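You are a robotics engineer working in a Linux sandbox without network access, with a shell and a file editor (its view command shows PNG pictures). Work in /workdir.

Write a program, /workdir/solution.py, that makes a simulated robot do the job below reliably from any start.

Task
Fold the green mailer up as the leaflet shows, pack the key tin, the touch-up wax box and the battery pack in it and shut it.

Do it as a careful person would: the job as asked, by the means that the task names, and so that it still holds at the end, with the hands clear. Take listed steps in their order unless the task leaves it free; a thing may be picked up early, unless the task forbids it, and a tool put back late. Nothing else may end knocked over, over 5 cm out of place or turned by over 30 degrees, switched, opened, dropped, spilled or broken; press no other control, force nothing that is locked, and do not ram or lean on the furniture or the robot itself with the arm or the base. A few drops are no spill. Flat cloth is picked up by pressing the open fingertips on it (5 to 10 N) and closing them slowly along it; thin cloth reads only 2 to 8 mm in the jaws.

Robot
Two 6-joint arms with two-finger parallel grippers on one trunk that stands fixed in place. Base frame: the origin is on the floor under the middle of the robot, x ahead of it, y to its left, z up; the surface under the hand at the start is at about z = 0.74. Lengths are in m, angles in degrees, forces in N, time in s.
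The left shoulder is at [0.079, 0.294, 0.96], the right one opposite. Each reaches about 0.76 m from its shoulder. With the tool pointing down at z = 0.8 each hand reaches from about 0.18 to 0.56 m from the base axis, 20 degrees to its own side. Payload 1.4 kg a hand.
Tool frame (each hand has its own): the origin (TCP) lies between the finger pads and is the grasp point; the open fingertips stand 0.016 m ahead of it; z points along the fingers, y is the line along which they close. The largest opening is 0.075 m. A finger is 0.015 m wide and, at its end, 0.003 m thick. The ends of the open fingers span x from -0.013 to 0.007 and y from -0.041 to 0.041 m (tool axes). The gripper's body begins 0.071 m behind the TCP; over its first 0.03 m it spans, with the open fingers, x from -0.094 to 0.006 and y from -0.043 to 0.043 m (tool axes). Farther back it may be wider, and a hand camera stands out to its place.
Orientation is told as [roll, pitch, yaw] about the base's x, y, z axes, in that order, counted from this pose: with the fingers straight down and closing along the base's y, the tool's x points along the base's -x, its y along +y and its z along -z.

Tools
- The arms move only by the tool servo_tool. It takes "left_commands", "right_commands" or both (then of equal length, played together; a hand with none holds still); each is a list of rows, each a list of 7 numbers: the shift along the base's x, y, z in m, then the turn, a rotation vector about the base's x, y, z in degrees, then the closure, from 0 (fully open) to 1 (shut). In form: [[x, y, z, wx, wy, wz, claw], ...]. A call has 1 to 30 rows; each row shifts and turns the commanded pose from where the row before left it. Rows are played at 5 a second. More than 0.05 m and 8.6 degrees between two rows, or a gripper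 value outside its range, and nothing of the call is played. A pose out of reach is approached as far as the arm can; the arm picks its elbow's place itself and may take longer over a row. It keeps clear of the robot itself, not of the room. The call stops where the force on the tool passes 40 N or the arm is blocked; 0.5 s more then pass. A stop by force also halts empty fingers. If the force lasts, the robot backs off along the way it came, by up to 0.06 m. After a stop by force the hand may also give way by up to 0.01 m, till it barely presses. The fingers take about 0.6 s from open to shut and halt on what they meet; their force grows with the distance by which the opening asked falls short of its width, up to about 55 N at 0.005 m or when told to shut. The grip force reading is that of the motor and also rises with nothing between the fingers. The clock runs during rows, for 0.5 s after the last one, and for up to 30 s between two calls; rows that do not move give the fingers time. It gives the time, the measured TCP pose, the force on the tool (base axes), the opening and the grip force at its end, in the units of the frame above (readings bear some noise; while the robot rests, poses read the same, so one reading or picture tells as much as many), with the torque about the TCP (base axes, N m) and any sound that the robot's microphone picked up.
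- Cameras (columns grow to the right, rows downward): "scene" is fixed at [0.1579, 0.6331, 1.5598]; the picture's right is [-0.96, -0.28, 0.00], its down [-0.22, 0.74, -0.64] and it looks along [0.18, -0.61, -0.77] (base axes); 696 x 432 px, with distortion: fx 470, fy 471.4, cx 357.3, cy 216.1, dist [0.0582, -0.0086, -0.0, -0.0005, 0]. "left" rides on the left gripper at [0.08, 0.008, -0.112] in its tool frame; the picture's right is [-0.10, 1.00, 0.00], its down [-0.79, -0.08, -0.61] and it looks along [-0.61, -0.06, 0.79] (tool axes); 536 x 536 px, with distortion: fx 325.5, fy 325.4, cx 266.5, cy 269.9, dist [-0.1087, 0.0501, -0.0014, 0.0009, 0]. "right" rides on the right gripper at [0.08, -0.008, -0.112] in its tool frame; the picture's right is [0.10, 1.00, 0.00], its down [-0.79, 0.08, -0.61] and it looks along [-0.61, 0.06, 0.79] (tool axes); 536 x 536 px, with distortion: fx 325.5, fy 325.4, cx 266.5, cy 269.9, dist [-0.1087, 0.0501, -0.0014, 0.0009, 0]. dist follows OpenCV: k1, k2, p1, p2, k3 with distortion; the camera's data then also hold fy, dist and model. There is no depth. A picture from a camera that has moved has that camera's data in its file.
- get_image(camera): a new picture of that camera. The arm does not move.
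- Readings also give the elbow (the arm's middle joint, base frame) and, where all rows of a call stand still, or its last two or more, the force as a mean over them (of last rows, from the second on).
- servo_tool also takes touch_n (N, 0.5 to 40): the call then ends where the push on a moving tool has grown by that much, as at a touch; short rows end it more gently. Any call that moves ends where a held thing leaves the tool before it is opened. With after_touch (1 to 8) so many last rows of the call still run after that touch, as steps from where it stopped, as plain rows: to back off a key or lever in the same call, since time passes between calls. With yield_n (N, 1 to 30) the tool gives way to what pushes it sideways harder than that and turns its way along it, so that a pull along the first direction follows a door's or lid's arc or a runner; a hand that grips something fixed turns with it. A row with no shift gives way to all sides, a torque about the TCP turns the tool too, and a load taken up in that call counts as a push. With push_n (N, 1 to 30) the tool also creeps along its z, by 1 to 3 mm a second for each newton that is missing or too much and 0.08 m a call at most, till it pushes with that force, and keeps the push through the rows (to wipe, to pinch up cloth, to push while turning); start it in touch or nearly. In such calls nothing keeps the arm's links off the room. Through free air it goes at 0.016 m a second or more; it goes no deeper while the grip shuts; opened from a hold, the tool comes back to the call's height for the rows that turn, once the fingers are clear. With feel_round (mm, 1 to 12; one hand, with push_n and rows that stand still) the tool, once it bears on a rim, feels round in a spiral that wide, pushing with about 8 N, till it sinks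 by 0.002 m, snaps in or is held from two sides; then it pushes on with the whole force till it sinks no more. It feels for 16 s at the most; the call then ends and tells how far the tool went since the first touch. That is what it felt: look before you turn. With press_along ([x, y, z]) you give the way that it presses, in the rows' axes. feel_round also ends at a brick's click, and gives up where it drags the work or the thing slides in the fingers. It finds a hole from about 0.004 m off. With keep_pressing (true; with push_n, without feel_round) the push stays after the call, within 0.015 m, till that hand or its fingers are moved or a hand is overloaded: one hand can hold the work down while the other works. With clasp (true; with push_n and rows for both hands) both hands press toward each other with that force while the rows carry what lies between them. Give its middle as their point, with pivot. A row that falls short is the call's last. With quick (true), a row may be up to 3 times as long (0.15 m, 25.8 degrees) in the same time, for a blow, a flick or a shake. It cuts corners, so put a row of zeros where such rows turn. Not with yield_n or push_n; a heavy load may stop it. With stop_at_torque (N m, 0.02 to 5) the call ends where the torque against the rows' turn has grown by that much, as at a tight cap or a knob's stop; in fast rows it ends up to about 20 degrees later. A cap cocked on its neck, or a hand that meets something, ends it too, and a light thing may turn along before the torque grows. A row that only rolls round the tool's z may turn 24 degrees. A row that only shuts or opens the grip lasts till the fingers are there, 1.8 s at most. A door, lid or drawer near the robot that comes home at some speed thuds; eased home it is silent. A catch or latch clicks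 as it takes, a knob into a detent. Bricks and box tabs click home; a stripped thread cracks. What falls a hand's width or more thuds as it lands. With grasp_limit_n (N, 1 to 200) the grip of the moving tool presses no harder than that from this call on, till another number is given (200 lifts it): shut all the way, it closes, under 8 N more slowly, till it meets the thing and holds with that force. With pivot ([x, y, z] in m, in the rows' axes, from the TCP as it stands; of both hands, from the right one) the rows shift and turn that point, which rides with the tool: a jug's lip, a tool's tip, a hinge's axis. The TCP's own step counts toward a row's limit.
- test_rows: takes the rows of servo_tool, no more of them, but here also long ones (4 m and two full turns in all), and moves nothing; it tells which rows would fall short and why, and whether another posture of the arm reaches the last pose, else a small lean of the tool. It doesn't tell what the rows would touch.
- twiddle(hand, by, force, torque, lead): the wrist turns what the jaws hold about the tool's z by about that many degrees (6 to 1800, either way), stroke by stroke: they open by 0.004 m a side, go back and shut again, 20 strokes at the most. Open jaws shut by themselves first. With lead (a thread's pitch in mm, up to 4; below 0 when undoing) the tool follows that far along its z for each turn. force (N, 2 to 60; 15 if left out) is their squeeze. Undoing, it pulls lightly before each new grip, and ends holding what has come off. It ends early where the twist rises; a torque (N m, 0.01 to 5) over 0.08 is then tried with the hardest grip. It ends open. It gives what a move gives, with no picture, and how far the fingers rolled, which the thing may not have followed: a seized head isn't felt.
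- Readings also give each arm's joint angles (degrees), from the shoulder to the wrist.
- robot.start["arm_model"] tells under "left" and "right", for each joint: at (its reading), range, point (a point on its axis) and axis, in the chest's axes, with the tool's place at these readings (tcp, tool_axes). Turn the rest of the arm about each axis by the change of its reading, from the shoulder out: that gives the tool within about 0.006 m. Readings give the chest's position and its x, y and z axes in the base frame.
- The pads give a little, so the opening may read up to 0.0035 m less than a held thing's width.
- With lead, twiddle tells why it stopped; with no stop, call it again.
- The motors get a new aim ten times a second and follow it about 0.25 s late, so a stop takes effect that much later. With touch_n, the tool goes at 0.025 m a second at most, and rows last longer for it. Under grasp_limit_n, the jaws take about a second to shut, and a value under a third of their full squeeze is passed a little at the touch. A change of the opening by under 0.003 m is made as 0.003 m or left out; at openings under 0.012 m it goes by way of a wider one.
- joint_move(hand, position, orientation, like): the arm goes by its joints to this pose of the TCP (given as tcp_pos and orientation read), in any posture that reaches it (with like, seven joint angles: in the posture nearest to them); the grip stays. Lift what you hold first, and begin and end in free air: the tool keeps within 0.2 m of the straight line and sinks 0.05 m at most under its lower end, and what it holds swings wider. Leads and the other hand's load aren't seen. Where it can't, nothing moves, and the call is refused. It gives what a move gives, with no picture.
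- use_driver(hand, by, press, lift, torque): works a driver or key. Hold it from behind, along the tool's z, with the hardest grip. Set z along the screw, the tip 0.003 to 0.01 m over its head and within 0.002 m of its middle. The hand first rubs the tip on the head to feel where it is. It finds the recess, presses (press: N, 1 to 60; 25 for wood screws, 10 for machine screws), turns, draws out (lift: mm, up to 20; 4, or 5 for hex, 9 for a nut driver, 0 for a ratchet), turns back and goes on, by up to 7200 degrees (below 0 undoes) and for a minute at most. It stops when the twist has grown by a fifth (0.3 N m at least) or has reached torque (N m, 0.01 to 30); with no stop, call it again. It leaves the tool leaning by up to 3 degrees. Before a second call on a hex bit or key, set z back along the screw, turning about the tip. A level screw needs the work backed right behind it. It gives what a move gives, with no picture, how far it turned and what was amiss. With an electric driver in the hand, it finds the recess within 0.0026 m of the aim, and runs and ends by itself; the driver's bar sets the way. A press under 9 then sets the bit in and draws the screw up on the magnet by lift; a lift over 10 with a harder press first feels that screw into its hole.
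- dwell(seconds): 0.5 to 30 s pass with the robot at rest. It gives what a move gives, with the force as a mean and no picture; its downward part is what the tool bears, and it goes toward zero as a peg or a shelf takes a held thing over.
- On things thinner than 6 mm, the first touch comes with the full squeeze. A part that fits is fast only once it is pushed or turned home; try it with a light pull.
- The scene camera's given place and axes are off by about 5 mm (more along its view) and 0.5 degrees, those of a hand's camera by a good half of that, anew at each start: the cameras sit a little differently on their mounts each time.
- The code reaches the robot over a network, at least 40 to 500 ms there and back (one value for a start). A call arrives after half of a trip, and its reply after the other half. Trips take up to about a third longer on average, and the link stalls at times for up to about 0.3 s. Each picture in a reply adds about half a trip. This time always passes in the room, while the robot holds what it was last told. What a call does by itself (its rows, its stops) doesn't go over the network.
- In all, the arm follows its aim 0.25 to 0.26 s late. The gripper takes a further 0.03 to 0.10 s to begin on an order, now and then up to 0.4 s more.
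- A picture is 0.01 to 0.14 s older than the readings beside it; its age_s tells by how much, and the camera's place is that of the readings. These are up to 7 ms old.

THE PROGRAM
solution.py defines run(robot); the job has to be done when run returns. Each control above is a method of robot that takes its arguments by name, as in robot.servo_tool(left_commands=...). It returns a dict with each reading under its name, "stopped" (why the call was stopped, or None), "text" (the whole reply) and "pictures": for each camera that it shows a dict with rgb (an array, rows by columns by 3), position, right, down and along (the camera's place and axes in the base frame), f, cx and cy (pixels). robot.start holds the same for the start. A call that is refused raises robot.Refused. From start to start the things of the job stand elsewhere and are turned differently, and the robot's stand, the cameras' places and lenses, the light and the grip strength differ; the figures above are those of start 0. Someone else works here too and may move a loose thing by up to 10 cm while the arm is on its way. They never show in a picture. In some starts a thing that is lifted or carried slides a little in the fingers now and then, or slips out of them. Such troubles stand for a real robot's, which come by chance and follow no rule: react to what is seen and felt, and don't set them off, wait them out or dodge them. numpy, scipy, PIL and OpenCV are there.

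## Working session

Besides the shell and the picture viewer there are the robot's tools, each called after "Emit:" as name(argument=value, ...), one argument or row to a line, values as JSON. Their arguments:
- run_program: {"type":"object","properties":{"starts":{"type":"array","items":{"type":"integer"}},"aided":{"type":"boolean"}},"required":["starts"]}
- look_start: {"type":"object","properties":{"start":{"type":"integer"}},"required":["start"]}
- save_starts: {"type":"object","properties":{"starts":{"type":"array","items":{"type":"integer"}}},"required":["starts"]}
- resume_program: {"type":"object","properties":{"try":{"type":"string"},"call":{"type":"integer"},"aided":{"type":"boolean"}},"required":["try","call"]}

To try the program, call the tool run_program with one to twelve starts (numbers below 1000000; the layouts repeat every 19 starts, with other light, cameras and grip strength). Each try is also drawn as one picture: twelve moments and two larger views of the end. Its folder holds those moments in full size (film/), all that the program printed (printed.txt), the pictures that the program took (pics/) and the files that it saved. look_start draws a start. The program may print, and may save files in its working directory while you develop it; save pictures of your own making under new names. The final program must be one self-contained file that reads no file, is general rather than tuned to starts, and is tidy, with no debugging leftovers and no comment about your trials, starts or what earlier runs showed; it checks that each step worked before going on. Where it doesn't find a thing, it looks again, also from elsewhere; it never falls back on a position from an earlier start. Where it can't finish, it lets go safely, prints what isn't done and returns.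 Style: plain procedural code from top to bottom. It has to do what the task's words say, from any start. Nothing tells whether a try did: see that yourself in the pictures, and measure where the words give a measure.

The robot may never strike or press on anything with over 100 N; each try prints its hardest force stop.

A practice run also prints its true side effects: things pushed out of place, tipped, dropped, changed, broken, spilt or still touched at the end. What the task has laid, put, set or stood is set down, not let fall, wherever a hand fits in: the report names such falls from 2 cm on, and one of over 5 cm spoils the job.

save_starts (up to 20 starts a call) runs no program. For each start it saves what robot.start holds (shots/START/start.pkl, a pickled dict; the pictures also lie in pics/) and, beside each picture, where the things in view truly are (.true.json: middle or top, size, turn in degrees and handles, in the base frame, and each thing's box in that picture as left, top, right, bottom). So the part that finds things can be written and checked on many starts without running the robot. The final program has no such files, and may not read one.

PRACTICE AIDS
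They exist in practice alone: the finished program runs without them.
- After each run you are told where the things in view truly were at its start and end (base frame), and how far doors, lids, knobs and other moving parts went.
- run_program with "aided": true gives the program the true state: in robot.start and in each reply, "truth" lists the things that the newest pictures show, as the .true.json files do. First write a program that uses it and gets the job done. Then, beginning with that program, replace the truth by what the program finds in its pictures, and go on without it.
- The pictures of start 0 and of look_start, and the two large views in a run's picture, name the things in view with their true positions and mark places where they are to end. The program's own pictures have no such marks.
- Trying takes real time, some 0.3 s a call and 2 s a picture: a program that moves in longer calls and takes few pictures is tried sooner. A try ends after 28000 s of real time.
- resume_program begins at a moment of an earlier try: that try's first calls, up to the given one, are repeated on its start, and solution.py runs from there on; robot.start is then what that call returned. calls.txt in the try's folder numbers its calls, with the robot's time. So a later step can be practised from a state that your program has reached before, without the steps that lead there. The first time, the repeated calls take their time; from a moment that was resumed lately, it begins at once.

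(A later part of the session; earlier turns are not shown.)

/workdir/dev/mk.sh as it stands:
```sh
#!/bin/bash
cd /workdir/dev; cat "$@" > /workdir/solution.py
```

```bash
cd /workdir/src; cat mk.sh; ./mk.sh; wc ../solution.py; sed -n 1,520p ../solution.py
```

```text
#!/bin/bash
# mk.sh experiment.py : development build;  mk.sh : final build
cd /workdir/src
if [ -n "$1" ]; then cat [a-w]_*.py x_dev.py "$@" > /workdir/solution.py
else cat [a-w]_*.py z_run.py | grep -v -E '^\s*(say|peek|note|stage)\(' > /workdir/solution.py; python3 -m py_compile /workdir/solution.py; grep -n -E '\b(say|peek|note|stage|DEV|save|load)\b' /workdir/solution.py; fi
 2004 12251 85423 ../solution.py
"""Folds the green mailer, packs the three things in it and shuts it.

Lengths are in mm and angles in degrees; metres appear only in the robot's calls.
The mailer's frame has its origin under the middle of its base, x toward the lid, y to the left.
"""
import re
from types import SimpleNamespace

import cv2
import numpy as np
from scipy import ndimage
from scipy.spatial import ConvexHull
from scipy.spatial.transform import Rotation

S = SimpleNamespace()

HANDS = ("left", "right")
SIDE = {"left": 1, "right": -1}
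OTHER = {"left": "right", "right": "left"}
TABLE = 740.0
DOWN = np.diag([-1.0, 1.0, -1.0])
UP = np.array([0.0, 0.0, 1.0])
TIP = np.array([0.0, 0.0, 16.0])
OPENING = 75.0
RAD = np.pi / 180


class Trouble(Exception):
    pass


# ---------------------------------------------------------------- rotations and arms

def vec(*v):
    return np.array(v, float)


def unit(v):
    return np.asarray(v, float) / np.linalg.norm(v)


def turn(w):
    """Matrix of the rotation vector w."""
    return cv2.Rodrigues(np.asarray(w, float) * RAD)[0]


def turn_of(R):
    return Rotation.from_matrix(R).as_rotvec(degrees=True)


def rx(a):
    return turn([a, 0, 0])


def ry(a):
    return turn([0, a, 0])


def rz(a):
    return turn([0, 0, a])


JOINT_RANGE = np.array([[-148, 173], [-88, 118], [2, 175], [-88, 88], [2, 178], [-118, 118]], float)


def arm_chain(h, q):
    """TCP, tool axes, and a point and the direction of each joint's axis at the angles q."""
    s = SIDE[h]
    points = np.array([[60, 300, 919.1], [80, 300, 960], [80, 300, 1224], [20, 300, 1469],
                       [-19.5, 300, 1543], [20, 264.7, 1543]]) * [1, s, 1]
    axes = np.array([[0, 0, -s], [0, 1, 0], [0, 1, 0], [0, 1, 0], [-s, 0, 0], [0, 1, 0]], float)
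    R, t = np.eye(3), np.zeros(3)
    for j in range(6):
        points[j], axes[j] = t + R @ points[j], R @ axes[j]
        step = turn(axes[j] * q[j])
        R, t = step @ R, points[j] + step @ (t - points[j])
    return t + R @ [64, 133.7 * s, 1543], R @ [[1, 0, 0], [0, 0, -s], [0, s, 0]], points, axes


def arm_pose(h, q):
    return arm_chain(h, q)[:2]


def arm_angles(h, p, R):
    """Joint angles for a tool pose, and how far they are inside the arm's range."""
    mirror = np.diag([1.0, SIDE[h], 1.0])
    R = mirror @ R @ mirror
    wrist = mirror @ p - R @ [44, 0, 166.3] - [60, 300, 960]
    q1 = -np.arctan2(wrist[1], wrist[0]) / RAD
    R = rz(q1) @ R
    q5 = np.arccos(np.clip(-R[1, 2], -1, 1)) / RAD
    pitch = np.arctan2(R[0, 2], R[2, 2]) / RAD % 360
    roll = (ry(pitch) @ rx(-q5)).T @ R @ rx(-90)
    x = np.hypot(*wrist[:2]) - 20 - 74 * np.sin(pitch * RAD)
    z = wrist[2] - 74 * np.cos(pitch * RAD)
    upper, fore = 264.0, np.hypot(60, 245)
    bend = np.arccos(np.clip((x * x + z * z - upper ** 2 - fore ** 2) / (2 * upper * fore), -1, 1))
    q2 = (np.arctan2(x, z) - np.arctan2(fore * np.sin(bend), upper + fore * np.cos(bend))) / RAD
    q3 = (bend + np.arctan2(60, 245)) / RAD
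    q = vec(q1, q2, q3, pitch - q2 - q3, q5, np.arctan2(roll[0, 2], roll[0, 0]) / RAD)
    spare = min((q - JOINT_RANGE[:, 0]).min(), (JOINT_RANGE[:, 1] - q).min(), upper + fore - np.hypot(x, z) - 4)
    return q, spare


def block(x, y, z):
    return np.array([[a, b, c] for a in x for b in y for c in z], float)


def tube(a, b, radius):
    along = unit(b - a)
    u = unit(np.cross(along, [0.3, 0.5, 0.8]))
    ring = [np.cos(t) * u + np.sin(t) * np.cross(along, u) for t in np.arange(10) * np.pi / 5]
    return np.vstack([a + (b - a) * k + radius * np.array(ring) for k in np.linspace(0, 1, 6)])


def arm_parts(h, q, gap):
    """Convex point sets that cover the fingers, the gripper and the arm."""
    p, R, points, axes = arm_chain(h, q)
    parts = [np.vstack([block((back, 6), (s * gap / 2, s * (gap / 2 + thick)), (z,))
                        for z, back, thick in ((16, -6, 2), (-40, -50, 21), (-66, -94, 28))]) for s in (1, -1)]
    parts += [block((-94, 6), (-45, 45), (-101, -66)), tube(vec(-44, 0, -100), vec(-44, 0, -200), 33),
              block((-14, 40, 102), (-20, 20), (-136, -108))]
    wrist = p - R @ [44, 0, 166.3]
    return [part @ R.T + p for part in parts] + [
        tube(wrist - 35 * SIDE[h] * axes[4], wrist + 90 * SIDE[h] * axes[4], 34), tube(wrist, points[3], 42),
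        tube(points[3], points[2], 50), tube(points[2], points[1], 50)]


# ---------------------------------------------------------------- the mailer

CARD = 2.8
HALF_CARD = CARD / 2


def cut_out():
    """Each panel as its parent, a point and the direction of its hinge, and its outline in the flat blank.
    The base counts as hinged to the table at the blank's front edge, about which the blank is tilted once."""
    def mirrored(points):
        return [(x, -y) for x, y in points[::-1]]

    def whole(points):
        return points + mirrored(points)

    panels = {
        "base": (None, (-121.8, 0), (0, -1), whole([(-59, 98.3), (59, 98.3)])),
        "front": ("base", (-59, 0), (0, 1), whole([(-121.8, 10), (-121.8, 95.1), (-59, 95.1)])),
        "back": ("base", (59, 0), (0, -1), whole([(59, 95.1), (119.5, 95.1), (122.1, 88)])),
        "lid": ("back", (122.1, 0), (0, -1), whole([(122.1, 87.2), (236.3, 87.2)])),
        "flap": ("lid", (236.3, 0), (0, -1),
                 whole([(236.3, 82.5), (273, 82.5), (283, 79.5), (290.2, 71.7), (293, 62)]))}
    ear = [(63, 95.1), (63, 147), (66, 150), (104, 150), (117.7, 124), (119.7, 95.1)]
    wing = [(123.5, 87.2), (129, 105), (141, 120), (157, 132.3), (173, 141.1), (210, 141.1), (228.6, 87.2)]
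    for h, s in SIDE.items():
        for name, parent, outline in (
                ("front ear", "front", [(-x, y) for x, y in ear[::-1]]),
                ("back ear", "back", ear),
                ("outer", "base", [(-59.5, 98.3), (-59.5, 161.4), (59.5, 161.4), (59.5, 98.3)]),
                ("top", h + " outer", [(-56, 161.4), (-55.6, 168.2), (55.6, 168.2), (56, 161.4)]),
                ("inner", h + " top", [(-55.6, 168.2), (-52.5, 229.6), (52.5, 229.6), (55.6, 168.2)]),
                ("wing", "lid", wing)):
            panels[h + " " + name] = (parent, (0, s * outline[0][1]), (s, 0), outline if s > 0 else mirrored(outline))
    return panels


PANELS = cut_out()
NAMES = list(PANELS)
OUTLINES = [np.array(PANELS[name][3], float) for name in NAMES]


def lineage(name):
    return [] if name is None else [name] + lineage(PANELS[name][0])


CARRIES = np.array([[a in lineage(b) for b in NAMES] for a in NAMES])


def inside(points, outline, margin=0.0):
    """Which points lie within a convex outline, by at least the margin."""
    sides = np.roll(outline, -1, 0) - outline
    sides = sides / np.linalg.norm(sides, axis=1)[:, None]
    d = points[..., None, :] - outline
    return (d[..., 0] * sides[:, 1] - d[..., 1] * sides[:, 0] >= margin).all(-1)


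def outline_marks():
    """Points along all outlines: place, outward direction, panel, and the hinge they lie on (0 on a cut edge)."""
    marks = []
    for i, outline in enumerate(OUTLINES):
        for a, b in zip(outline, np.roll(outline, -1, 0)):
            length = np.linalg.norm(b - a)
            count = int((length - 3) / 4)
            for k in range(count):
                t = (b - a) / length
                p, out = a + t * (1.5 + (length - 3) * (k + 0.5) / count), vec(-t[1], t[0])
                beyond = [j for j, other in enumerate(OUTLINES) if j != i and inside(p + out, other)]
                notch = p[0] < -120 and abs(p[1]) < 10
                tab = abs(p[1]) > 229 and 18 < abs(p[0]) < 42
                if not (notch or tab):
                    marks.append((*p, *out, i, max(i, beyond[0]) if beyond else 0))
    marks = np.array(marks)
    return marks[:, :2], marks[:, 2:4], marks[:, 4].astype(int), marks[:, 5].astype(int)


MARK_AT, MARK_OUT, MARK_PANEL, MARK_HINGE = outline_marks()

# The estimate holds the mailer's place, its hinge angles and the errors of the arms and the cameras.
PLACE = np.arange(3)
HINGES = 3 + np.arange(len(NAMES))
ANGLE = dict(zip(NAMES, HINGES))
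OFFSET = {"left": 20 + np.arange(6), "right": 26 + np.arange(6)}
SAG = {"left": 32 + np.arange(6), "right": 38 + np.arange(6)}
MOUNT = {"left": 44 + np.arange(6), "right": 50 + np.arange(6), "scene": 56 + np.arange(6)}
SAG_SPREAD = vec(0.25, 0.3, 0.35, 0.5, 0.4, 0.5)


def begin_estimate():
    spread = np.full(62, 0.15)
    spread[PLACE], spread[ANGLE["base"]] = (20, 20, 5), 0
    for h in HANDS:
        spread[OFFSET[h]] = 1, 0.8, 1, 2.5, 1.4, 2
        spread[SAG[h]] = SAG_SPREAD
        spread[MOUNT[h]] = 0.25, 0.25, 0.25, 2, 2, 2
    spread[MOUNT["scene"]] = 0.4, 0.4, 0.4, 4, 4, 6
    S.x, S.cov = np.zeros(len(spread)), np.diag(spread ** 2)
    S.seen_at = {h: np.zeros(6) for h in HANDS}


def angle(name):
    return S.x[ANGLE[name]]


def expect(name, value, spread):
    i = ANGLE[name]
    S.x[i] = value
    S.cov[i, :] = S.cov[:, i] = 0
    S.cov[i, i] = spread ** 2


def may_have_moved(shift, yaw):
    S.cov[PLACE, PLACE] += vec(shift, shift, yaw) ** 2


def may_have_bent(spread, *names):
    i = [ANGLE[name] for name in names]
    S.cov[i, i] += spread ** 2


def near(goal, shift, yaw):
    return np.linalg.norm(S.x[:2] - goal[:2]) < shift and abs(S.x[2] - goal[2]) < yaw


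def unsure_hinges(spread):
    return np.flatnonzero(S.cov[HINGES, HINGES] > spread ** 2)


def mailer_frame(x=None):
    x = S.x if x is None else x
    return vec(x[0], x[1], TABLE), rz(x[2])


def in_mailer_frame(points):
    origin, axes = mailer_frame()
    return (points - origin) @ axes


def panel_frames(x):
    """Origin and axes of each panel's mid-plane in the base frame, for points given as in the flat blank."""
    origin, R = mailer_frame(x)
    frames, table = {}, (origin + [0, 0, HALF_CARD], R)
    for name, (parent, point, axis, _) in PANELS.items():
        t, R = frames.get(parent, table)
        fold, point = turn(vec(*axis, 0) * x[ANGLE[name]]), vec(*point, 0)
        frames[name] = t + R @ (point - fold @ point), R @ fold
    return frames


def on_panel(name, point, angles=None):
    """Where a point of a panel is in the mailer's frame, with some of the hinges set to other angles."""
    x = S.x.copy()
    x[PLACE] = 0
    for hinge, value in (angles or {}).items():
        x[ANGLE[hinge]] = value
    t, R = panel_frames(x)[name]
    return t + R @ np.asarray(point, float) - [0, 0, TABLE]


def card_points(x, spacing, panels=CARRIES[0]):
    """Points spread evenly over these panels, in the base frame."""
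    grid = block(np.arange(-118, 293, spacing), np.arange(-226 // spacing + 1, 226 // spacing + 1) * spacing, (0,))
    return np.vstack([t + grid[inside(grid[:, :2], outline)] @ R.T
                      for (t, R), outline, use in zip(panel_frames(x).values(), OUTLINES, panels) if use])


# ---------------------------------------------------------------- seeing the mailer

def read_pose(reply, h):
    R = Rotation.from_euler("xyz", reply[h + "_orientation"], degrees=True).as_matrix() @ DOWN
    return np.array(reply[h + "_tcp_pos"]) * 1000, R


def make_shot(reply, name):
    """A picture with its camera's data, its green parts and the arms' readings."""
    data = reply["pictures"][name]
    rgb = cv2.GaussianBlur(data["rgb"].astype(np.float32), (0, 0), 0.8)
    excess = rgb[..., 1] - rgb[..., 0]
    green = np.clip((excess / (rgb[..., 1] + rgb[..., 0] + 8) - 0.02) / 0.09, 0, 1) * (rgb[..., 1] > 0.97 * rgb[..., 2])
    shot = SimpleNamespace(
        name=name, rgb=rgb, excess=excess, green=green.astype(np.float32), lens=data,
        place=np.array(data["position"]) * 1000, axes=np.array([data["right"], data["down"], data["along"]]).T,
        q={h: arm_angles(h, *read_pose(S.reply, h))[0] for h in HANDS},
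        gap={h: S.reply[h + "_finger_gap"] * 1000 for h in HANDS})
    if name in HANDS:
        keep = sag_kept(name, shot.q[name])
        i = SAG[name]
        S.x[i] *= keep
        S.cov[i, :] *= keep
        S.cov[:, i] *= keep
        S.cov[i, i] += (1 - keep ** 2) * SAG_SPREAD ** 2 + 0.08 ** 2
        S.seen_at[name] = shot.q[name]
    shot.clear = clear_view(shot)
    return shot


def take(name):
    return make_shot(S.robot.get_image(camera=name), name)


def sag_kept(h, q):
    return np.exp(-np.linalg.norm((q - S.seen_at[h]) * [1, 1, 1, 1, 1, 0.5]) / 70)


def joint_error(h, q, x=None):
    x = S.x if x is None else x
    return x[OFFSET[h]] + x[SAG[h]] * sag_kept(h, q)


def twists(points, axes):
    return np.hstack([np.cross(points, axes), axes]) * RAD


def camera_of(shot, x):
    """The camera's true place and axes, and how each unknown moves it (as a twist)."""
    place, axes, moves = shot.place, shot.axes, np.zeros((len(x), 6))
    if shot.name in HANDS:
        h, q = shot.name, shot.q[shot.name]
        p0, R0 = arm_pose(h, q)
        p1, R1, points, joint_axes = arm_chain(h, q + joint_error(h, q, x))
        place, axes = p1 + R1 @ R0.T @ (place - p0), R1 @ R0.T @ axes
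        moves[OFFSET[h]] = twists(points, joint_axes)
        moves[SAG[h]] = moves[OFFSET[h]] * sag_kept(h, q)
    i = MOUNT[shot.name]
    place = place + axes @ x[i[3:]]
    moves[i[:3]], moves[i[3:], :3] = twists(place, axes.T), axes.T
    return place, axes @ turn(x[i[:3]]), moves


def project(shot, camera, points):
    local = (points - camera[0]) @ camera[1]
    u, v = (local[..., k] / np.maximum(local[..., 2], 1) for k in (0, 1))
    k1, k2, p1, p2, k3 = shot.lens["dist"]
    r2 = np.minimum(u * u + v * v, 2.0)
    scale = 1 + r2 * (k1 + r2 * (k2 + r2 * k3))
    return np.stack([shot.lens["f"] * (u * scale + 2 * p1 * u * v + p2 * (r2 + 2 * u * u)) + shot.lens["cx"],
                     shot.lens["fy"] * (v * scale + 2 * p2 * u * v + p1 * (r2 + 2 * v * v)) + shot.lens["cy"]], -1)


def sample(image, pixels):
    pixels = np.clip(pixels, -9, 9999).astype(np.float32)
    flat = pixels.reshape(len(pixels), -1, 2)
    return cv2.remap(image, flat[..., 0], flat[..., 1], cv2.INTER_LINEAR).reshape(pixels.shape[:-1] + image.shape[2:])


def clear_view(shot):
    """1 where neither arm covers the picture."""
    camera = camera_of(shot, S.x)
    mask = np.ones(shot.green.shape, np.uint8)
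    for h in HANDS:
        parts = arm_parts(h, shot.q[h] + joint_error(h, shot.q[h]), shot.gap[h])
        for part in parts[:4] if h == shot.name else parts:
            part = part[(part - camera[0]) @ camera[1][:, 2] > 25]
            if len(part) > 2:
                cv2.fillConvexPoly(mask, cv2.convexHull(np.clip(project(shot, camera, part), -3e3, 3e3).astype(np.int32)), 0)
    return cv2.erode(mask, np.ones((11, 11), np.uint8), borderValue=0).astype(np.float32)


def visible_edges(shot, x, panels):
    """The outline marks of these panels at which the camera should see the green end: pixel, outward direction,
    panel, and how each unknown shifts them along that direction."""
    camera = camera_of(shot, x)
    frames = list(panel_frames(x).values())
    origins, axes = np.array([f[0] for f in frames]), np.array([f[1] for f in frames])
    folded = np.r_[True, x[HINGES[1:]] > 40]
    use = np.flatnonzero(panels[MARK_PANEL] & folded[MARK_HINGE])
    panel, R, cut = MARK_PANEL[use], axes[MARK_PANEL[use]], MARK_HINGE[use] == 0
    points = origins[panel] + np.einsum("nij,nj->ni", R[:, :, :2], MARK_AT[use])
    out = np.einsum("nij,nj->ni", R[:, :, :2], MARK_OUT[use])
    rays = camera[0] - points
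    distance = np.linalg.norm(rays, axis=1)
    facing = (rays * R[:, :, 2]).sum(1) / distance
    points = points + HALF_CARD * np.sign(facing)[:, None] * R[:, :, 2]
    pixels = project(shot, camera, points)
    good = (np.abs(facing) > 0.15) & (-rays @ camera[1][:, 2] > 40) & (cut | (facing < 0))
    if good.any():
        good &= sample(shot.clear, pixels) > 0.9
    tan_edge = cut & ((rays * out).sum(1) * CARD * shot.lens["f"] / distance ** 2 > 1.3)
    beyond = points + out * (2.5 / np.maximum(np.abs(facing), 0.4))[:, None]
    for i, outline in enumerate(OUTLINES):
        b = (camera[0] - origins[i]) @ axes[i]
        for behind, a in enumerate(((points - origins[i]) @ axes[i], (beyond - origins[i]) @ axes[i])):
            share = a[:, 2] / (a[:, 2] - b[2] + 1e-9)
            hit = (share < 1) & (panel != i) & inside((a + (b - a) * share[:, None])[:, :2], outline, -1.5)
            good &= ~(hit & ~tan_edge) if behind else ~(hit & (share > 0))
    points, pixels, out, panel, normal = points[good], pixels[good], out[good], panel[good], R[good, :, 2]
    slopes = np.stack([project(shot, camera, points + 0.1 * e) - pixels for e in np.eye(3)], -1) * 10
    across = np.einsum("nij,nj->ni", slopes, np.cross(normal, out))[:, ::-1] * [1, -1]
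    across *= (np.sign(np.einsum("ni,nij,nj->n", across, slopes, out)) / (np.linalg.norm(across, axis=1) + 1e-9))[:, None]
    g = np.einsum("ni,nij->nj", across, slopes)
    lines = np.hstack([g, np.cross(points, g)])
    J = -lines @ camera[2].T
    J[:, :2] = g[:, :2]
    J[:, 2] = lines @ twists(mailer_frame(x)[0], UP)
    for i, (_, point, axis, _) in enumerate(PANELS.values()):
        hinge = twists(origins[i] + axes[i] @ vec(*point, 0), axes[i] @ vec(*axis, 0))
        J[:, HINGES[i]] = lines @ hinge * CARRIES[i, panel]
    return pixels, across, panel, J


def edge_profile(shot, pixels, across, reach):
    """How much the picture looks like green ending, at each whole pixel from -reach to reach across the edges."""
    path = pixels[:, None] + across[:, None] * np.arange(-reach - 3, reach + 4)[:, None]
    green, excess, clear = sample(shot.green, path), sample(shot.excess, path), sample(shot.clear, path)
    drop = np.minimum(green[:, :-6], green[:, 1:-5]) - np.minimum(green[:, 4:-2], green[:, 5:-1])
    return np.maximum(drop, 0) * clear[:, 3:-3], excess[:, 2:-4] - excess[:, 4:-2]


def read_edges(shots, x, panels, reach):
    """The profiles of the edges in all the pictures, with their panels and how each unknown shifts them."""
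    parts = []
    for shot in shots:
        pixels, across, panel, J = visible_edges(shot, x, panels)
        if len(J):
            parts.append((*edge_profile(shot, pixels, across, reach), panel, J))
    empty = np.zeros((0, 2 * reach + 1))
    return [np.concatenate(part) for part in zip((empty, empty, np.zeros(0, int), np.zeros((0, len(x)))), *parts)]


def search_edges(shots, panels, reach=70):
    """The best start for a fit among all estimates that the present uncertainty allows."""
    profile, _, _, J = read_edges(shots, S.x, panels, reach)
    if len(J) < 8:
        return S.x
    values, vectors = np.linalg.eigh(S.cov)
    root = vectors * np.sqrt(np.maximum(values, 0))
    _, sizes, ways = np.linalg.svd(J @ root, full_matrices=False)
    root = root @ ways[:max(1, (sizes > 0.15 * np.sqrt(len(J))).sum())].T
    shifts = J @ root
    width = np.median(np.linalg.norm(shifts, axis=1))
    tries, rng = np.zeros((1, root.shape[1])), np.random.default_rng(0)
    for spread in (1.2, 0.6, 0.35, 0.2, 0.12, 0.07, 0.04):
        blur = max(1.0, 0.35 * spread * width)
        score = np.minimum(ndimage.gaussian_filter1d(profile, blur, axis=1) * max(1, 0.6 * blur), 1)
        score[:, [0, -1]] = 0
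        tries = np.vstack([tries, tries[rng.integers(len(tries), size=1500)] + rng.normal(0, spread, (1500, root.shape[1]))])
        at = np.clip(np.rint(tries @ shifts.T).astype(int) + reach, 0, 2 * reach)
        total = score[np.arange(len(J)), at].sum(1) - 0.8 * (tries ** 2).sum(1)
        tries = tries[np.argsort(-total)[:25]]
    return S.x + root @ tries[0]


def surprise(x):
    """How many edge marks it takes to believe hinge angles that are far from the expected ones."""
    return np.minimum((x - S.x)[HINGES] ** 2 / 80, 12).sum()


def fit_edges(shots, panels, x):
    """Fits the estimate to the edges of these panels, beginning at x. Gives it with its covariance, how many marks
    of each panel were found and were to be seen, and its merit."""
    prior, fit = np.linalg.inv(S.cov + 1e-9 * np.eye(len(x))), None
    for reach in (9, 6, 4, 3):
        profile, slope, panel, J = read_edges(shots, x, panels, reach)
        if len(J) < 8:
            return SimpleNamespace(x=S.x.copy(), cov=S.cov, found=np.zeros(len(NAMES)), shown=np.zeros(len(NAMES)), merit=0)
        rows, steps = np.arange(len(J)), np.arange(-reach, reach + 1)
        k = np.clip((slope * (profile > 0.45) * np.exp(-0.7 * (steps / reach) ** 2)).argmax(1), 1, 2 * reach - 1)
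        before, peak, after = slope[rows, k - 1], slope[rows, k], slope[rows, k + 1]
        found = (profile[rows, k] > 0.45) & (peak >= np.maximum(before, after)) & (peak > 2)
        miss = steps[k] + (after - before) / (2 * np.maximum(2 * peak - before - after, 1e-3)) * found
        step = np.zeros(len(x))
        for _ in range(4):
            weight = found / (1 + ((miss - J @ step) / (0.35 * reach)) ** 2) / 1.6 ** 2
            information = prior + J.T @ (J * weight[:, None])
            step = np.linalg.solve(information, J.T @ (weight * miss) - prior @ (x - S.x))
        x = x + step
        x[HINGES] = np.minimum(x[HINGES], 122)
    found &= np.abs(miss - J @ step) < 2
    return SimpleNamespace(x=x, cov=np.linalg.inv(information), found=np.bincount(panel, found, len(NAMES)),
                           shown=np.bincount(panel, None, len(NAMES)),
                           merit=(found - 0.25).sum() - 0.6 * (x - S.x) @ prior @ (x - S.x) - surprise(x))


def scan_hinge(shots, x, name, panels):
    """Sets a hinge in x to the angle at which the pictures show most of the edges that it carries."""
    i, carried = ANGLE[name], panels & CARRIES[NAMES.index(name)]
    spread, scores = np.sqrt(S.cov[i, i]), []
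    values = np.arange(max(S.x[i] - 3 * spread, -35), min(S.x[i] + 3 * spread, 125), 2.0)
    for x[i] in values:
        edges = read_edges(shots, x, carried, 2)[0].max(1)
        scores.append((edges - 0.35).sum() - 1.2 * ((x[i] - S.x[i]) / spread) ** 2 - surprise(x))
    x[i] = values[np.argmax(scores)] if scores else S.x[i]


def fit_all(shots):
    """Fits of the whole mailer: one made at once, and one hinge by hinge from the parts that are known best."""
    whole = np.ones(len(NAMES), bool)
    unsure, starts = unsure_hinges(3), [search_edges(shots, whole)]
    if len(unsure):
        sure = ~CARRIES[unsure].any(0)
        starts.append(fit_edges(shots, sure, search_edges(shots, sure)).x)
        for i in unsure:
            rivals = unsure_hinges(max(3, np.sqrt(S.cov[HINGES[i], HINGES[i]]) / 4))
```

```bash
cd /workdir; sed -n 520,1010p solution.py
```

```text
            rivals = unsure_hinges(max(3, np.sqrt(S.cov[HINGES[i], HINGES[i]]) / 4))
            scan_hinge(shots, starts[1], NAMES[i], ~CARRIES[rivals[rivals > i]].any(0))
    return [fit_edges(shots, whole, x) for x in starts]


def track(shots, enough):
    """Brings the estimate up to date with pictures, also where the mailer has moved more than it should have.
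    Tells whether a great enough share of the edges was found; the estimate stays as it was otherwise."""
    cov, fits = S.cov, []
    for shift, yaw, doubt in ((0, 0, 0), (10, 3, 5), (35, 8, 14)):
        S.cov = cov.copy()
        may_have_moved(shift, yaw)
        fits += [(fit.merit * (1 - doubt / 60) - doubt, fit) for fit in fit_all(shots)]
        best = max(fits, key=lambda entry: entry[0])[1]
        if best.found.sum() > (0.6 if shift else 0.72) * (best.shown.sum() + 9):
            break
    S.found, S.shown = best.found, best.shown
    seen = (S.found.sum() + 10) / (S.shown.sum() + 20) > enough
    S.x, S.cov = (best.x, best.cov) if seen else (S.x, cov)
    return seen


def look(name):
    return track([take(name)], 0.33)


def confirm(h):
    """Looks with a hand that is about to touch the mailer."""
    before = S.x[PLACE].copy()
    if not look(h) or np.linalg.norm(S.x[:2] - before[:2]) > 35:
        raise Trouble("the mailer is not where it was")


def correct(J, miss, spread):
    gain = S.cov @ J.T @ np.linalg.inv(J @ S.cov @ J.T + np.eye(len(miss)) * spread ** 2)
    S.x, S.cov = S.x + gain @ miss, S.cov - gain @ J @ S.cov


# ---------------------------------------------------------------- moving

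STIFFNESS = vec(5200, 5200, 4000, 330, 300, 170)


def begin(robot):
    S.robot, S.reply = robot, robot.start
    S.aim = {h: read_pose(robot.start, h) for h in HANDS}
    S.gap = {h: OPENING for h in HANDS}
    S.clicks, S.carried, S.pressed_home = 0, None, False
    begin_estimate()


def pad(sign, gap):
    """The end of one finger's pad, in the tool's frame."""
    return vec(0, sign * gap / 2, 16)


def at(point, R, tip=TIP):
    """The TCP pose that puts a point of the tool at a point of the mailer's frame."""
    origin, axes = mailer_frame()
    return origin + axes @ (np.asarray(point, float) - R @ tip), axes @ R


def pushing(h, point, R, force, tip=TIP):
    """The pose to ask of the soft joints, so that the tool stands at the point and pushes with this force."""
    p, R = at(point, R, tip)
    q, spare = arm_angles(h, p, R)
    if spare < -3:
        raise Trouble("a place is out of the %s hand's reach" % h)
    _, _, points, axes = arm_chain(h, q)
    return arm_pose(h, q + np.cross(axes, p + R @ tip - points) @ mailer_frame()[1] @ force / STIFFNESS)


def reached(h, p, R):
    """Where the tool truly is when it reads this pose."""
    q = arm_angles(h, p, R)[0]
    return arm_pose(h, q + joint_error(h, q))


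def true_pose(h):
    return reached(h, *read_pose(S.reply, h))


def tip_place(h, tip=TIP):
    """Where a point of the tool is, in the mailer's frame."""
    p, R = true_pose(h)
    return in_mailer_frame(p + R @ tip)


def aim_for(h, pose):
    q = arm_angles(h, *pose)[0]
    q, spare = arm_angles(h, *arm_pose(h, q - joint_error(h, q)))
    if spare < 0.5 or arm_angles(h, *pose)[1] < -3:
        raise Trouble("a place is out of the %s hand's reach" % h)
    return arm_pose(h, q)


def ease(h, pose, gap=OPENING):
    """How far a pose is from the end of the arm's range, and from the plate on the robot's chest."""
    q, spare = arm_angles(h, *pose)
    points = np.vstack(arm_parts(h, q, gap)[:5])
    plate = np.hypot(np.maximum(points[:, 0] - 165, 0), np.maximum(np.abs(points[:, 2] - 822) - 23, 0)).min()
    return min(spare, plate - 22)


def leaned(h, pose, tip=TIP):
    """The pose with the tool leaning about its tip, as far as the arm needs to reach there with ease."""
    p, R = pose
    point = p + R @ tip
    axis = unit(np.cross(point - [60, 300 * SIDE[h], 0], [0, 0, 1]))
    for lean in range(0, 70, 3):
        tilted = turn(axis * lean) @ R
        if arm_angles(h, point - tilted @ tip, tilted)[1] > 9:
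            return point - tilted @ tip, tilted
    return pose


def line(h, poses, step=30.0):
    """Rows along straight lines through the poses. A pose may carry the jaws' gap as a third item."""
    rows = [(*S.aim[h], S.gap[h])]
    for pose in poses:
        rows += steps(rows[-1], (*aim_for(h, pose[:2]), pose[2] if len(pose) > 2 else rows[-1][2]), step)
    return rows[1:]


def arc(h, poses, gap=None):
    """Rows along which all joints turn evenly from pose to pose. The jaws shut at once, but open late."""
    angles, path = [arm_angles(h, *pose)[0] for pose in [S.aim[h]] + [aim_for(h, pose) for pose in poses]], []
    for q0, q1 in zip(angles, angles[1:]):
        fine = [arm_pose(h, q0 + (q1 - q0) * k / 8) for k in range(9)]
        count = int(8 * max(max(np.linalg.norm(a[0] - b[0]) / 40, np.linalg.norm(turn_of(a[1] @ b[1].T)) / 8)
                            for a, b in zip(fine, fine[1:]))) + 1
        path += [arm_pose(h, q0 + (q1 - q0) * k / count) for k in range(1, count + 1)]
    gap = S.gap[h] if gap is None else gap
    return [(*pose, gap if 2 * k >= len(path) else min(gap, S.gap[h])) for k, pose in enumerate(path, 1)]


def clearances(h, rows):
    """About how far the hand and the arm are from the standing parts of the mailer, at each of these true poses."""
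    frames = list(panel_frames(S.x).values())
    card = np.vstack([card_points(S.x, 16)] + [t + MARK_AT[MARK_PANEL == i][::2] @ R[:, :2].T for i, (t, R) in enumerate(frames)])
    card, room = card[card[:, 2] > TABLE + 12], []
    for p, R, gap in rows:
        hulls = [ConvexHull(part).equations for part in arm_parts(h, arm_angles(h, p, R)[0], gap)[:7]]
        room.append(min((card @ faces[:, :3].T + faces[:, 3]).max(1).min(initial=99) for faces in hulls))
    return np.array(room)


def free_way(h, pose, gap=None):
    """Rows through free air to the pose, by a detour where the direct way would come too near the mailer."""
    ways = []
    for detour in ([], [rest_pose(h)], [far_pose(h)]):
        rows = arc(h, detour + [pose], gap)
        room = clearances(h, [(*reached(h, p, R), width) for p, R, width in rows])
        nearness = (np.maximum(22 - room, 0) ** 2).sum() / 20
        ways.append((len(rows) + nearness, rows))
        if nearness < 2:
            break
    return min(ways, key=lambda way: way[0])[1]


def steps(start, end, step=45.0, swivel=8.0):
    """Rows along the straight line between two poses with their gaps."""
    (p0, R0, gap0), (p1, R1, gap1) = start, end
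    w = turn_of(R1 @ R0.T)
    count = int(max(np.linalg.norm(p1 - p0) / step, np.linalg.norm(w) / swivel)) + 1
    return [(p0 + (p1 - p0) * k, turn(w * k) @ R0, gap0 + (gap1 - gap0) * k) for k in np.arange(1, count + 1) / count]


def play(paths, **options):
    """Plays rows for one hand or both. Tells whether all of them were played. Card that slips between the
    jaws stops a call like a lost thing; unless a thing is carried, the rows then go on."""
    while any(paths.values()):
        count, commands = min(30, max(len(rows) for rows in paths.values())), {}
        for h, rows in paths.items():
            commands[h + "_commands"] = []
            for p1, R1, gap in (rows + [rows[-1]] * count)[:count]:
                p0, R0 = S.aim[h]
                row = [*(p1 - p0) / 1000, *turn_of(R1 @ R0.T), np.clip(1 - gap / OPENING, 0, 1)]
                commands[h + "_commands"].append([float(value) for value in row])
                S.aim[h], S.gap[h] = (p1, R1), gap
        S.reply = S.robot.servo_tool(**commands, **options)
        stop = S.reply["stopped"] or ""
        S.clicks += str(S.reply.get("heard")).count("click")
        if stop or any("out of reach" in key for key in S.reply):
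            for h in HANDS if "force" in stop else paths:
                S.aim[h] = read_pose(S.reply, h)
            if "left the tool" not in stop or S.carried:
                return False
            row = re.search(r"row (\d+)", stop)
            done = int(row.group(1)) - 1 if row else count - 1
            paths = {h: rows[min(done, len(rows) - 1):] for h, rows in paths.items()}
            paths = {h: steps((*S.aim[h], rows[0][2]), rows[0]) + rows[1:] for h, rows in paths.items()}
        elif all(len(rows) <= count for rows in paths.values()):
            break
        else:
            paths = {h: rows[min(count, len(rows) - 1):] for h, rows in paths.items()}
    return True


def move(paths, **options):
    if not play(paths, **options):
        raise Trouble("a hand was stopped on its way")


def glide(h, poses, step=30.0):
    move({h: line(h, poses, step)})


def push(h, poses, step):
    """Like glide, where a stop by force is no harm. Tells whether the hand got to the end."""
    return play({h: line(h, poses, step)})


def travel(poses, gap=None, **options):
    """Moves through free air. A hand that is stopped or falls short tries once more; if the other hand is in its
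    way and idle, that one makes room first."""
    for near_enough in (9, 22):
        play({h: free_way(h, pose, gap) for h, pose in poses.items()}, **options)
        if all(np.linalg.norm(read_pose(S.reply, h)[0] - aim_for(h, pose)[0]) < near_enough for h, pose in poses.items()):
            return
        S.aim.update({h: read_pose(S.reply, h) for h in poses})
        for h in HANDS:
            if h not in poses and "other arm" in S.reply["text"] and S.gap[h] == OPENING and tip_place(h)[2] > 120:
                play({h: free_way(h, far_pose(h))})
    raise Trouble("a hand was stopped on its way")


def swing(h, pose, gap=None):
    travel({h: pose}, gap, grasp_limit_n=200)


def set_gap(h, gap, **options):
    play({h: [(*S.aim[h], gap)]}, **options)


def sided(h, R):
    """A pose of the left hand, as it is for the left hand or mirrored for the right one."""
    mirror = np.diag([1.0, SIDE[h], 1.0])
    return mirror @ R @ mirror


def far_pose(h):
    """A pose in which the arm leaves the scene camera a free view."""
    return (vec(225, 530, 990), rz(25) @ DOWN) if h == "left" else (vec(290, -420, 960), rz(10) @ DOWN)


def rest_pose(h, back=0.0):
    """A pose above the mailer from which the hand's camera sees all of it; drawn back, it also stands lower."""
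    x = max(np.clip(S.x[0] - 45, 300, 400) - 0.7 * back, 262)
    return vec(x, np.clip(S.x[1], -100, 100) + 125 * SIDE[h], 990 - back), sided(h, rz(-30) @ ry(-15 - back / 5) @ DOWN)


# ---------------------------------------------------------------- finding the mailer, the hands and the things

def placed(points, places):
    """The points of a body that lies on the table, for each of these places (x, y and yaw)."""
    c, s = np.cos(places[:, 2:] * RAD), np.sin(places[:, 2:] * RAD)
    x, y, z = np.moveaxis(points, -1, 0)
    return np.stack([places[:, :1] + c * x - s * y, places[:, 1:2] + s * x + c * y, TABLE + z + 0 * c], -1)


def shown_at(shots, images, points):
    """Sums over the pictures of the values at the points, and of how well the points are in view."""
    total = cover = 0
    for shot, image in zip(shots, images):
        camera = camera_of(shot, S.x)
        rays, pixels = points - camera[0], project(shot, camera, points)
        clear = sample(shot.clear, pixels) * (rays @ camera[1][:, 2] > 0.6 * np.linalg.norm(rays, axis=-1))
        total, cover = total + sample(image, pixels) * clear, cover + clear
    return total, cover


def best_place(score, middle, spread, count):
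    """Searches ever more narrowly for the place with the highest score."""
    rng = np.random.default_rng(0)
    tries = middle + rng.uniform(-1, 1, (count, 3)) * spread
    for step in (12, 7, 4, 2, 1, 0):
        scores = score(tries)
        best = tries[np.argsort(-scores)[:12]]
        tries = np.vstack([best, best[rng.integers(12, size=250)] + rng.normal(0, step, (250, 3))])
    return best[0], scores.max()


def match_mailer(shots, middle, spread):
    """The place at which the panels whose angles are known cover the most green, and how well they do."""
    points = in_mailer_frame(card_points(S.x, 27, ~CARRIES[unsure_hinges(20)].any(0)))

    def score(places):
        total, cover = shown_at(shots, [2 * shot.green - 1 for shot in shots], placed(points, places))
        return (total / np.maximum(cover, 1)).mean(1)

    return best_place(score, middle, spread, 8000)


def side_view(h, x, y, yaw, pitch):
    return leaned(h, (vec(x, y * SIDE[h], 965), sided(h, rz(yaw) @ ry(-pitch) @ DOWN)))


def wide_views():
    """Ever new pictures of the table: the scene with the arms out of the way, then from the hands."""
    travel({h: far_pose(h) for h in HANDS}, OPENING)
    S.views = [take("scene")]
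    yield S.views[-1:]
    for view in ((430, 260, -25, 10), (270, 320, -10, 0), (520, 200, 10, 10), (310, 120, -15, 3), (560, 220, -25, 10)):
        travel({h: side_view(h, *view) for h in HANDS})
        S.views += [take(h) for h in HANDS]
        yield S.views[-2:]


def find_mailer(middle, spread):
    for _ in wide_views():
        S.x[PLACE], share = match_mailer(S.views, middle, spread)
        may_have_moved(12, 4)
        if share > 0.6 and track(S.views[:1] + S.views[1:][-2:], 0.45):
            return
    raise Trouble("finding the mailer")


def look_from_above(twice=False):
    """Looks with both hands; twice, from two places, shows a wall that the first look sees edge-on."""
    shots = []
    for back in (85, 0) if twice else (0,):
        travel({h: rest_pose(h, back) for h in HANDS}, OPENING)
        shots += [take(h) for h in HANDS]
    return track(shots, 0.45)


def survey(*unsure):
    """Looks at the mailer with both hands, and searches for it if it isn't where it should be.
    The hinges that are named may stand at any angle."""
    expect("base", 0, 0)
    may_have_moved(3, 1)
    may_have_bent(2, *NAMES[1:])
    may_have_bent(40, *unsure)
    if look_from_above(bool(unsure)):
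        return
    for doubt in (0, 12):
        may_have_bent(doubt, *NAMES[1:])
        find_mailer(S.x[PLACE].copy(), vec(150, 150, 50))
        may_have_bent(40, *unsure)
        if look_from_above(True):
            return
    raise Trouble("making out the mailer's shape")


def find_fingertips(shot):
    """Corrects the camera's place on its mount from where the open fingertips show against the green card."""
    h = shot.name
    p, R = arm_pose(h, shot.q[h] + joint_error(h, shot.q[h]))
    camera, rows, misses = camera_of(shot, S.x), [], []
    for s in (1, -1):
        tip = p + R @ [6, s * (shot.gap[h] / 2 + 2), 16]
        pixel = project(shot, camera, tip)
        along = unit(pixel - project(shot, camera, tip - R @ [0, 5 * s * 0.3, 5]))
        a, b = np.meshgrid(np.arange(-26, 18, 0.25), np.arange(-22, 22, 0.25), indexing="ij")
        window = pixel + a[..., None] * along + b[..., None] * vec(along[1], -along[0])
        excess = sample(shot.excess, window)
        card = np.median(excess[-20:])
        labels = ndimage.label(excess < (card + np.percentile(excess[:40], 10)) / 2)[0]
        finger = labels == np.argmax(np.bincount(labels[0], minlength=2)[1:]) + 1
        if np.median(sample(shot.green, window)[-20:]) < 0.8 or not finger.any() or a[finger].max() > 16:
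            return False
        seen = window[finger & (a > a[finger].max() - 2)].mean(0)
        slopes = np.stack([project(shot, camera, tip + 0.1 * e) - pixel for e in np.eye(3)], -1) * 10
        J = np.zeros((2, len(S.x)))
        J[:, MOUNT[h]] = -np.hstack([slopes, np.cross(tip, slopes)]) @ camera[2][MOUNT[h]].T
        rows.append(J)
        misses.append(seen - pixel)
    correct(np.vstack(rows), np.concatenate(misses), 0.7)
    return True


def learn_arm(h):
    """Looks at the flat blank from several postures, which shows the errors of the arm's readings."""
    s = SIDE[h]
    middle = vec(np.clip(S.x[0], 300, 390), S.x[1], TABLE)
    swing(OTHER[h], far_pose(OTHER[h]))
    for shift, R in (((20, 80, 170), rz(-30) @ ry(-5)), ((0, 80, 120), rz(-80) @ ry(-5)),
                     ((30, 60, 130), rz(-50) @ ry(5) @ rx(-20)), ((10, 60, 100), rz(-50) @ ry(-20) @ rx(15)),
                     ((40, 30, 100), rz(10))):
        swing(h, leaned(h, (middle + vec(*shift) * [1, s, 1], sided(h, R @ DOWN))), OPENING)
        look(h)
    for x in (0, 15, 30):
        swing(h, leaned(h, (vec(np.clip(S.x[0], 285, 420) + x, S.x[1], TABLE + 60), sided(h, rz(-20) @ ry(-8) @ DOWN))))
        shot = take(h)
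        found = find_fingertips(shot)
        track([shot], 0.33)
        if found:
            break


def find_table(shots):
    """Finds the table's near, right and left edges: its top is light, and the floor round it is dark."""
    xs, ys = np.arange(100, 620, 8.0), np.arange(-520, 520, 8.0)
    points = block(xs, ys, (TABLE,))
    x, y, _ = in_mailer_frame(points).T
    total = cover = 0
    for shot in shots:
        (light, seen), (green, _) = (shown_at([shot], [image], points) for image in (shot.rgb[..., 0], shot.green))
        bare = (x > 0) & (np.abs(y) < 300) & (seen > 0.9) & (green < 0.1)
        if bare.sum() > 100:
            top = np.clip(6 * (light / np.percentile(light[bare], 70) - 0.5), -1, 1)
            total, cover = total + np.where(green > 0.5, 1, top) * (seen > 0.9), cover + (seen > 0.9)
    votes = (total / np.maximum(cover, 1) - 0.3).reshape(len(xs), len(ys))
    sums = votes[::-1].cumsum(0)[::-1].cumsum(1)
    near, right, left = np.unravel_index((sums[:, None] - sums[..., None]).argmax(), (len(xs), len(ys), len(ys)))
    S.table = SimpleNamespace(near=xs[near] - 4, right=ys[right] + 4, left=ys[left] + 4)


def table_margin(points):
    x, y = points[..., 0], points[..., 1]
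    return np.minimum(x - S.table.near, np.minimum(y - S.table.right, S.table.left - y))


def thing_colours(shot):
    """How much more red, and how much more yellow, each pixel is than the table."""
    logs = np.log(shot.rgb + 14)
    tints = np.stack([logs[..., 0] - logs[..., 1], logs[..., 1] - logs[..., 2]], -1)
    table = (shot.clear > 0) & (shot.green < 0.2) & (shot.rgb[..., 1] > 50) & (shot.rgb[..., 1] < 235)
    a, b = np.moveaxis(tints - (np.median(tints[table], axis=0) if table.any() else 0), -1, 0)
    maps = {"red": np.clip((a - b - 0.06) / 0.11, 0, 1) * (a > -0.12),
            "yellow": np.clip((b - np.abs(a) - 0.06) / 0.14, 0, 1) * (1 - shot.green)}
    return {colour: ndimage.grey_closing(image.astype(np.float32), 7 if shot.name in HANDS else 3) for colour, image in maps.items()}


def match_outline(shot, image, size, middle):
    """The place near the middle at which a block of this size covers the colour best, and how well it does.
    Its sides count for much, since glare can hide the colour of its top."""
    half, share = vec(*size[:2]) / 2, np.linspace(-0.85, 0.85, 6)
    out = np.repeat([[1, 0], [-1, 0], [0, 1], [0, -1]], len(share), 0)
    edge = out + np.abs(out[:, ::-1]) * np.tile(share, 4)[:, None]
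    rim, length, camera = edge * half, np.abs(out[:, ::-1]) @ half, camera_of(shot, S.x)

    def score(places):
        sums = np.zeros((3, 2, len(places)))
        eye = camera[0] - placed(np.c_[rim, 0 * length], places)
        yaw = np.arctan2(out[:, 1], out[:, 0]) + places[:, 2:] * RAD
        facing = (np.cos(yaw) * eye[..., 0] + np.sin(yaw) * eye[..., 1]) / np.linalg.norm(eye, axis=-1)
        side, top = np.clip(4 * facing - 0.5, 0, 1) * length / 20, size[2] + 0 * facing
        for part, ring, height, weight in (
                (0, rim, top / 4, side), (0, rim, top * 0.7, side), (1, rim / 2, top, 1), (1, rim - 2.5 * out, top, 1),
                (2, rim + 3 * out, top * (facing < 0), 1), (2, rim + 9 * out, top * (facing < 0), 1)):
            points = placed(np.dstack([np.broadcast_to(ring, (*yaw.shape, 2)), height]), places)
            sums[part] += (np.array(shown_at([shot], [image], points)) * weight).sum(2)
        sides, top, around = sums[:, 0] / np.maximum(sums[:, 1], [[6], [36], [24]])
        sides = np.where(sums[0, 1] < 6, np.maximum(sides, top), sides)
        return 0.6 * sides + 0.4 * top - 1.5 * around

    return best_place(score, vec(*middle, 0), vec(28, 28, 90), 3000)


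def spot_thing(shot, thing, middle, reach, enough):
    """Looks round the middle for the thing's colour, and takes the patch that has its outline rather than that
    of another thing. Gives how well it matches, or 0 if none matches well enough."""
    image = thing_colours(shot)[thing.colour]
    grid = np.stack(np.meshgrid(*(np.arange(m - reach, m + reach + 1, 5.0) for m in middle[:2]), TABLE + 10), -1)[:, :, 0]
    colour = shown_at([shot], [image], grid)[0]
    patches = ndimage.gaussian_filter(colour, 2.5) - ndimage.gaussian_filter(colour, 7)
    patches *= (patches == ndimage.maximum_filter(patches, 7)) & (np.abs(grid[..., 0] - 470) < 290) & (np.abs(grid[..., 1]) < 480)
    best = 0
    for i in np.argsort(-patches.ravel())[:min(4, (patches > 0.08).sum())]:
        fits = [(*match_outline(shot, image, size, grid.reshape(-1, 3)[i, :2]), size, other)
                for other in S.things if other.colour == thing.colour for size in other.ways_to_lie]
        place, score, size, which = max(fits, key=lambda fit: fit[1] - 0.004 * fit[2][2])
        taken = any(other is not thing and is_packed(other) and np.linalg.norm(other.place[:2] - place[:2]) < 35
                    for other in S.things if other.colour == thing.colour)
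        if which is thing and not taken and score > max(best, enough):
            best, thing.place, thing.size = score, place, size
    return best


def find_things(things):
    """Searches the table till each of these things has shown clearly. The mailer may hide them in part."""
    best = np.full(len(things), 0.55)
    for shots in wide_views():
        for shot in shots:
            shot = SimpleNamespace(**{**vars(shot), "clear": shot.clear * (shot.green < 0.9)})
            best = np.maximum(best, [spot_thing(shot, thing, vec(450, 0), 480, score) for thing, score in zip(things, best)])
        if best.min() > 0.85:
            return
    if best.min() == 0.55:
        raise Trouble("finding the %s" % things[best.argmin()].name)


# ---------------------------------------------------------------- folding

PALM = vec(6, 0, -71)


def spot(h, x, y, z):
    """A point for the left hand, as it is for the left hand or mirrored for the right one."""
```

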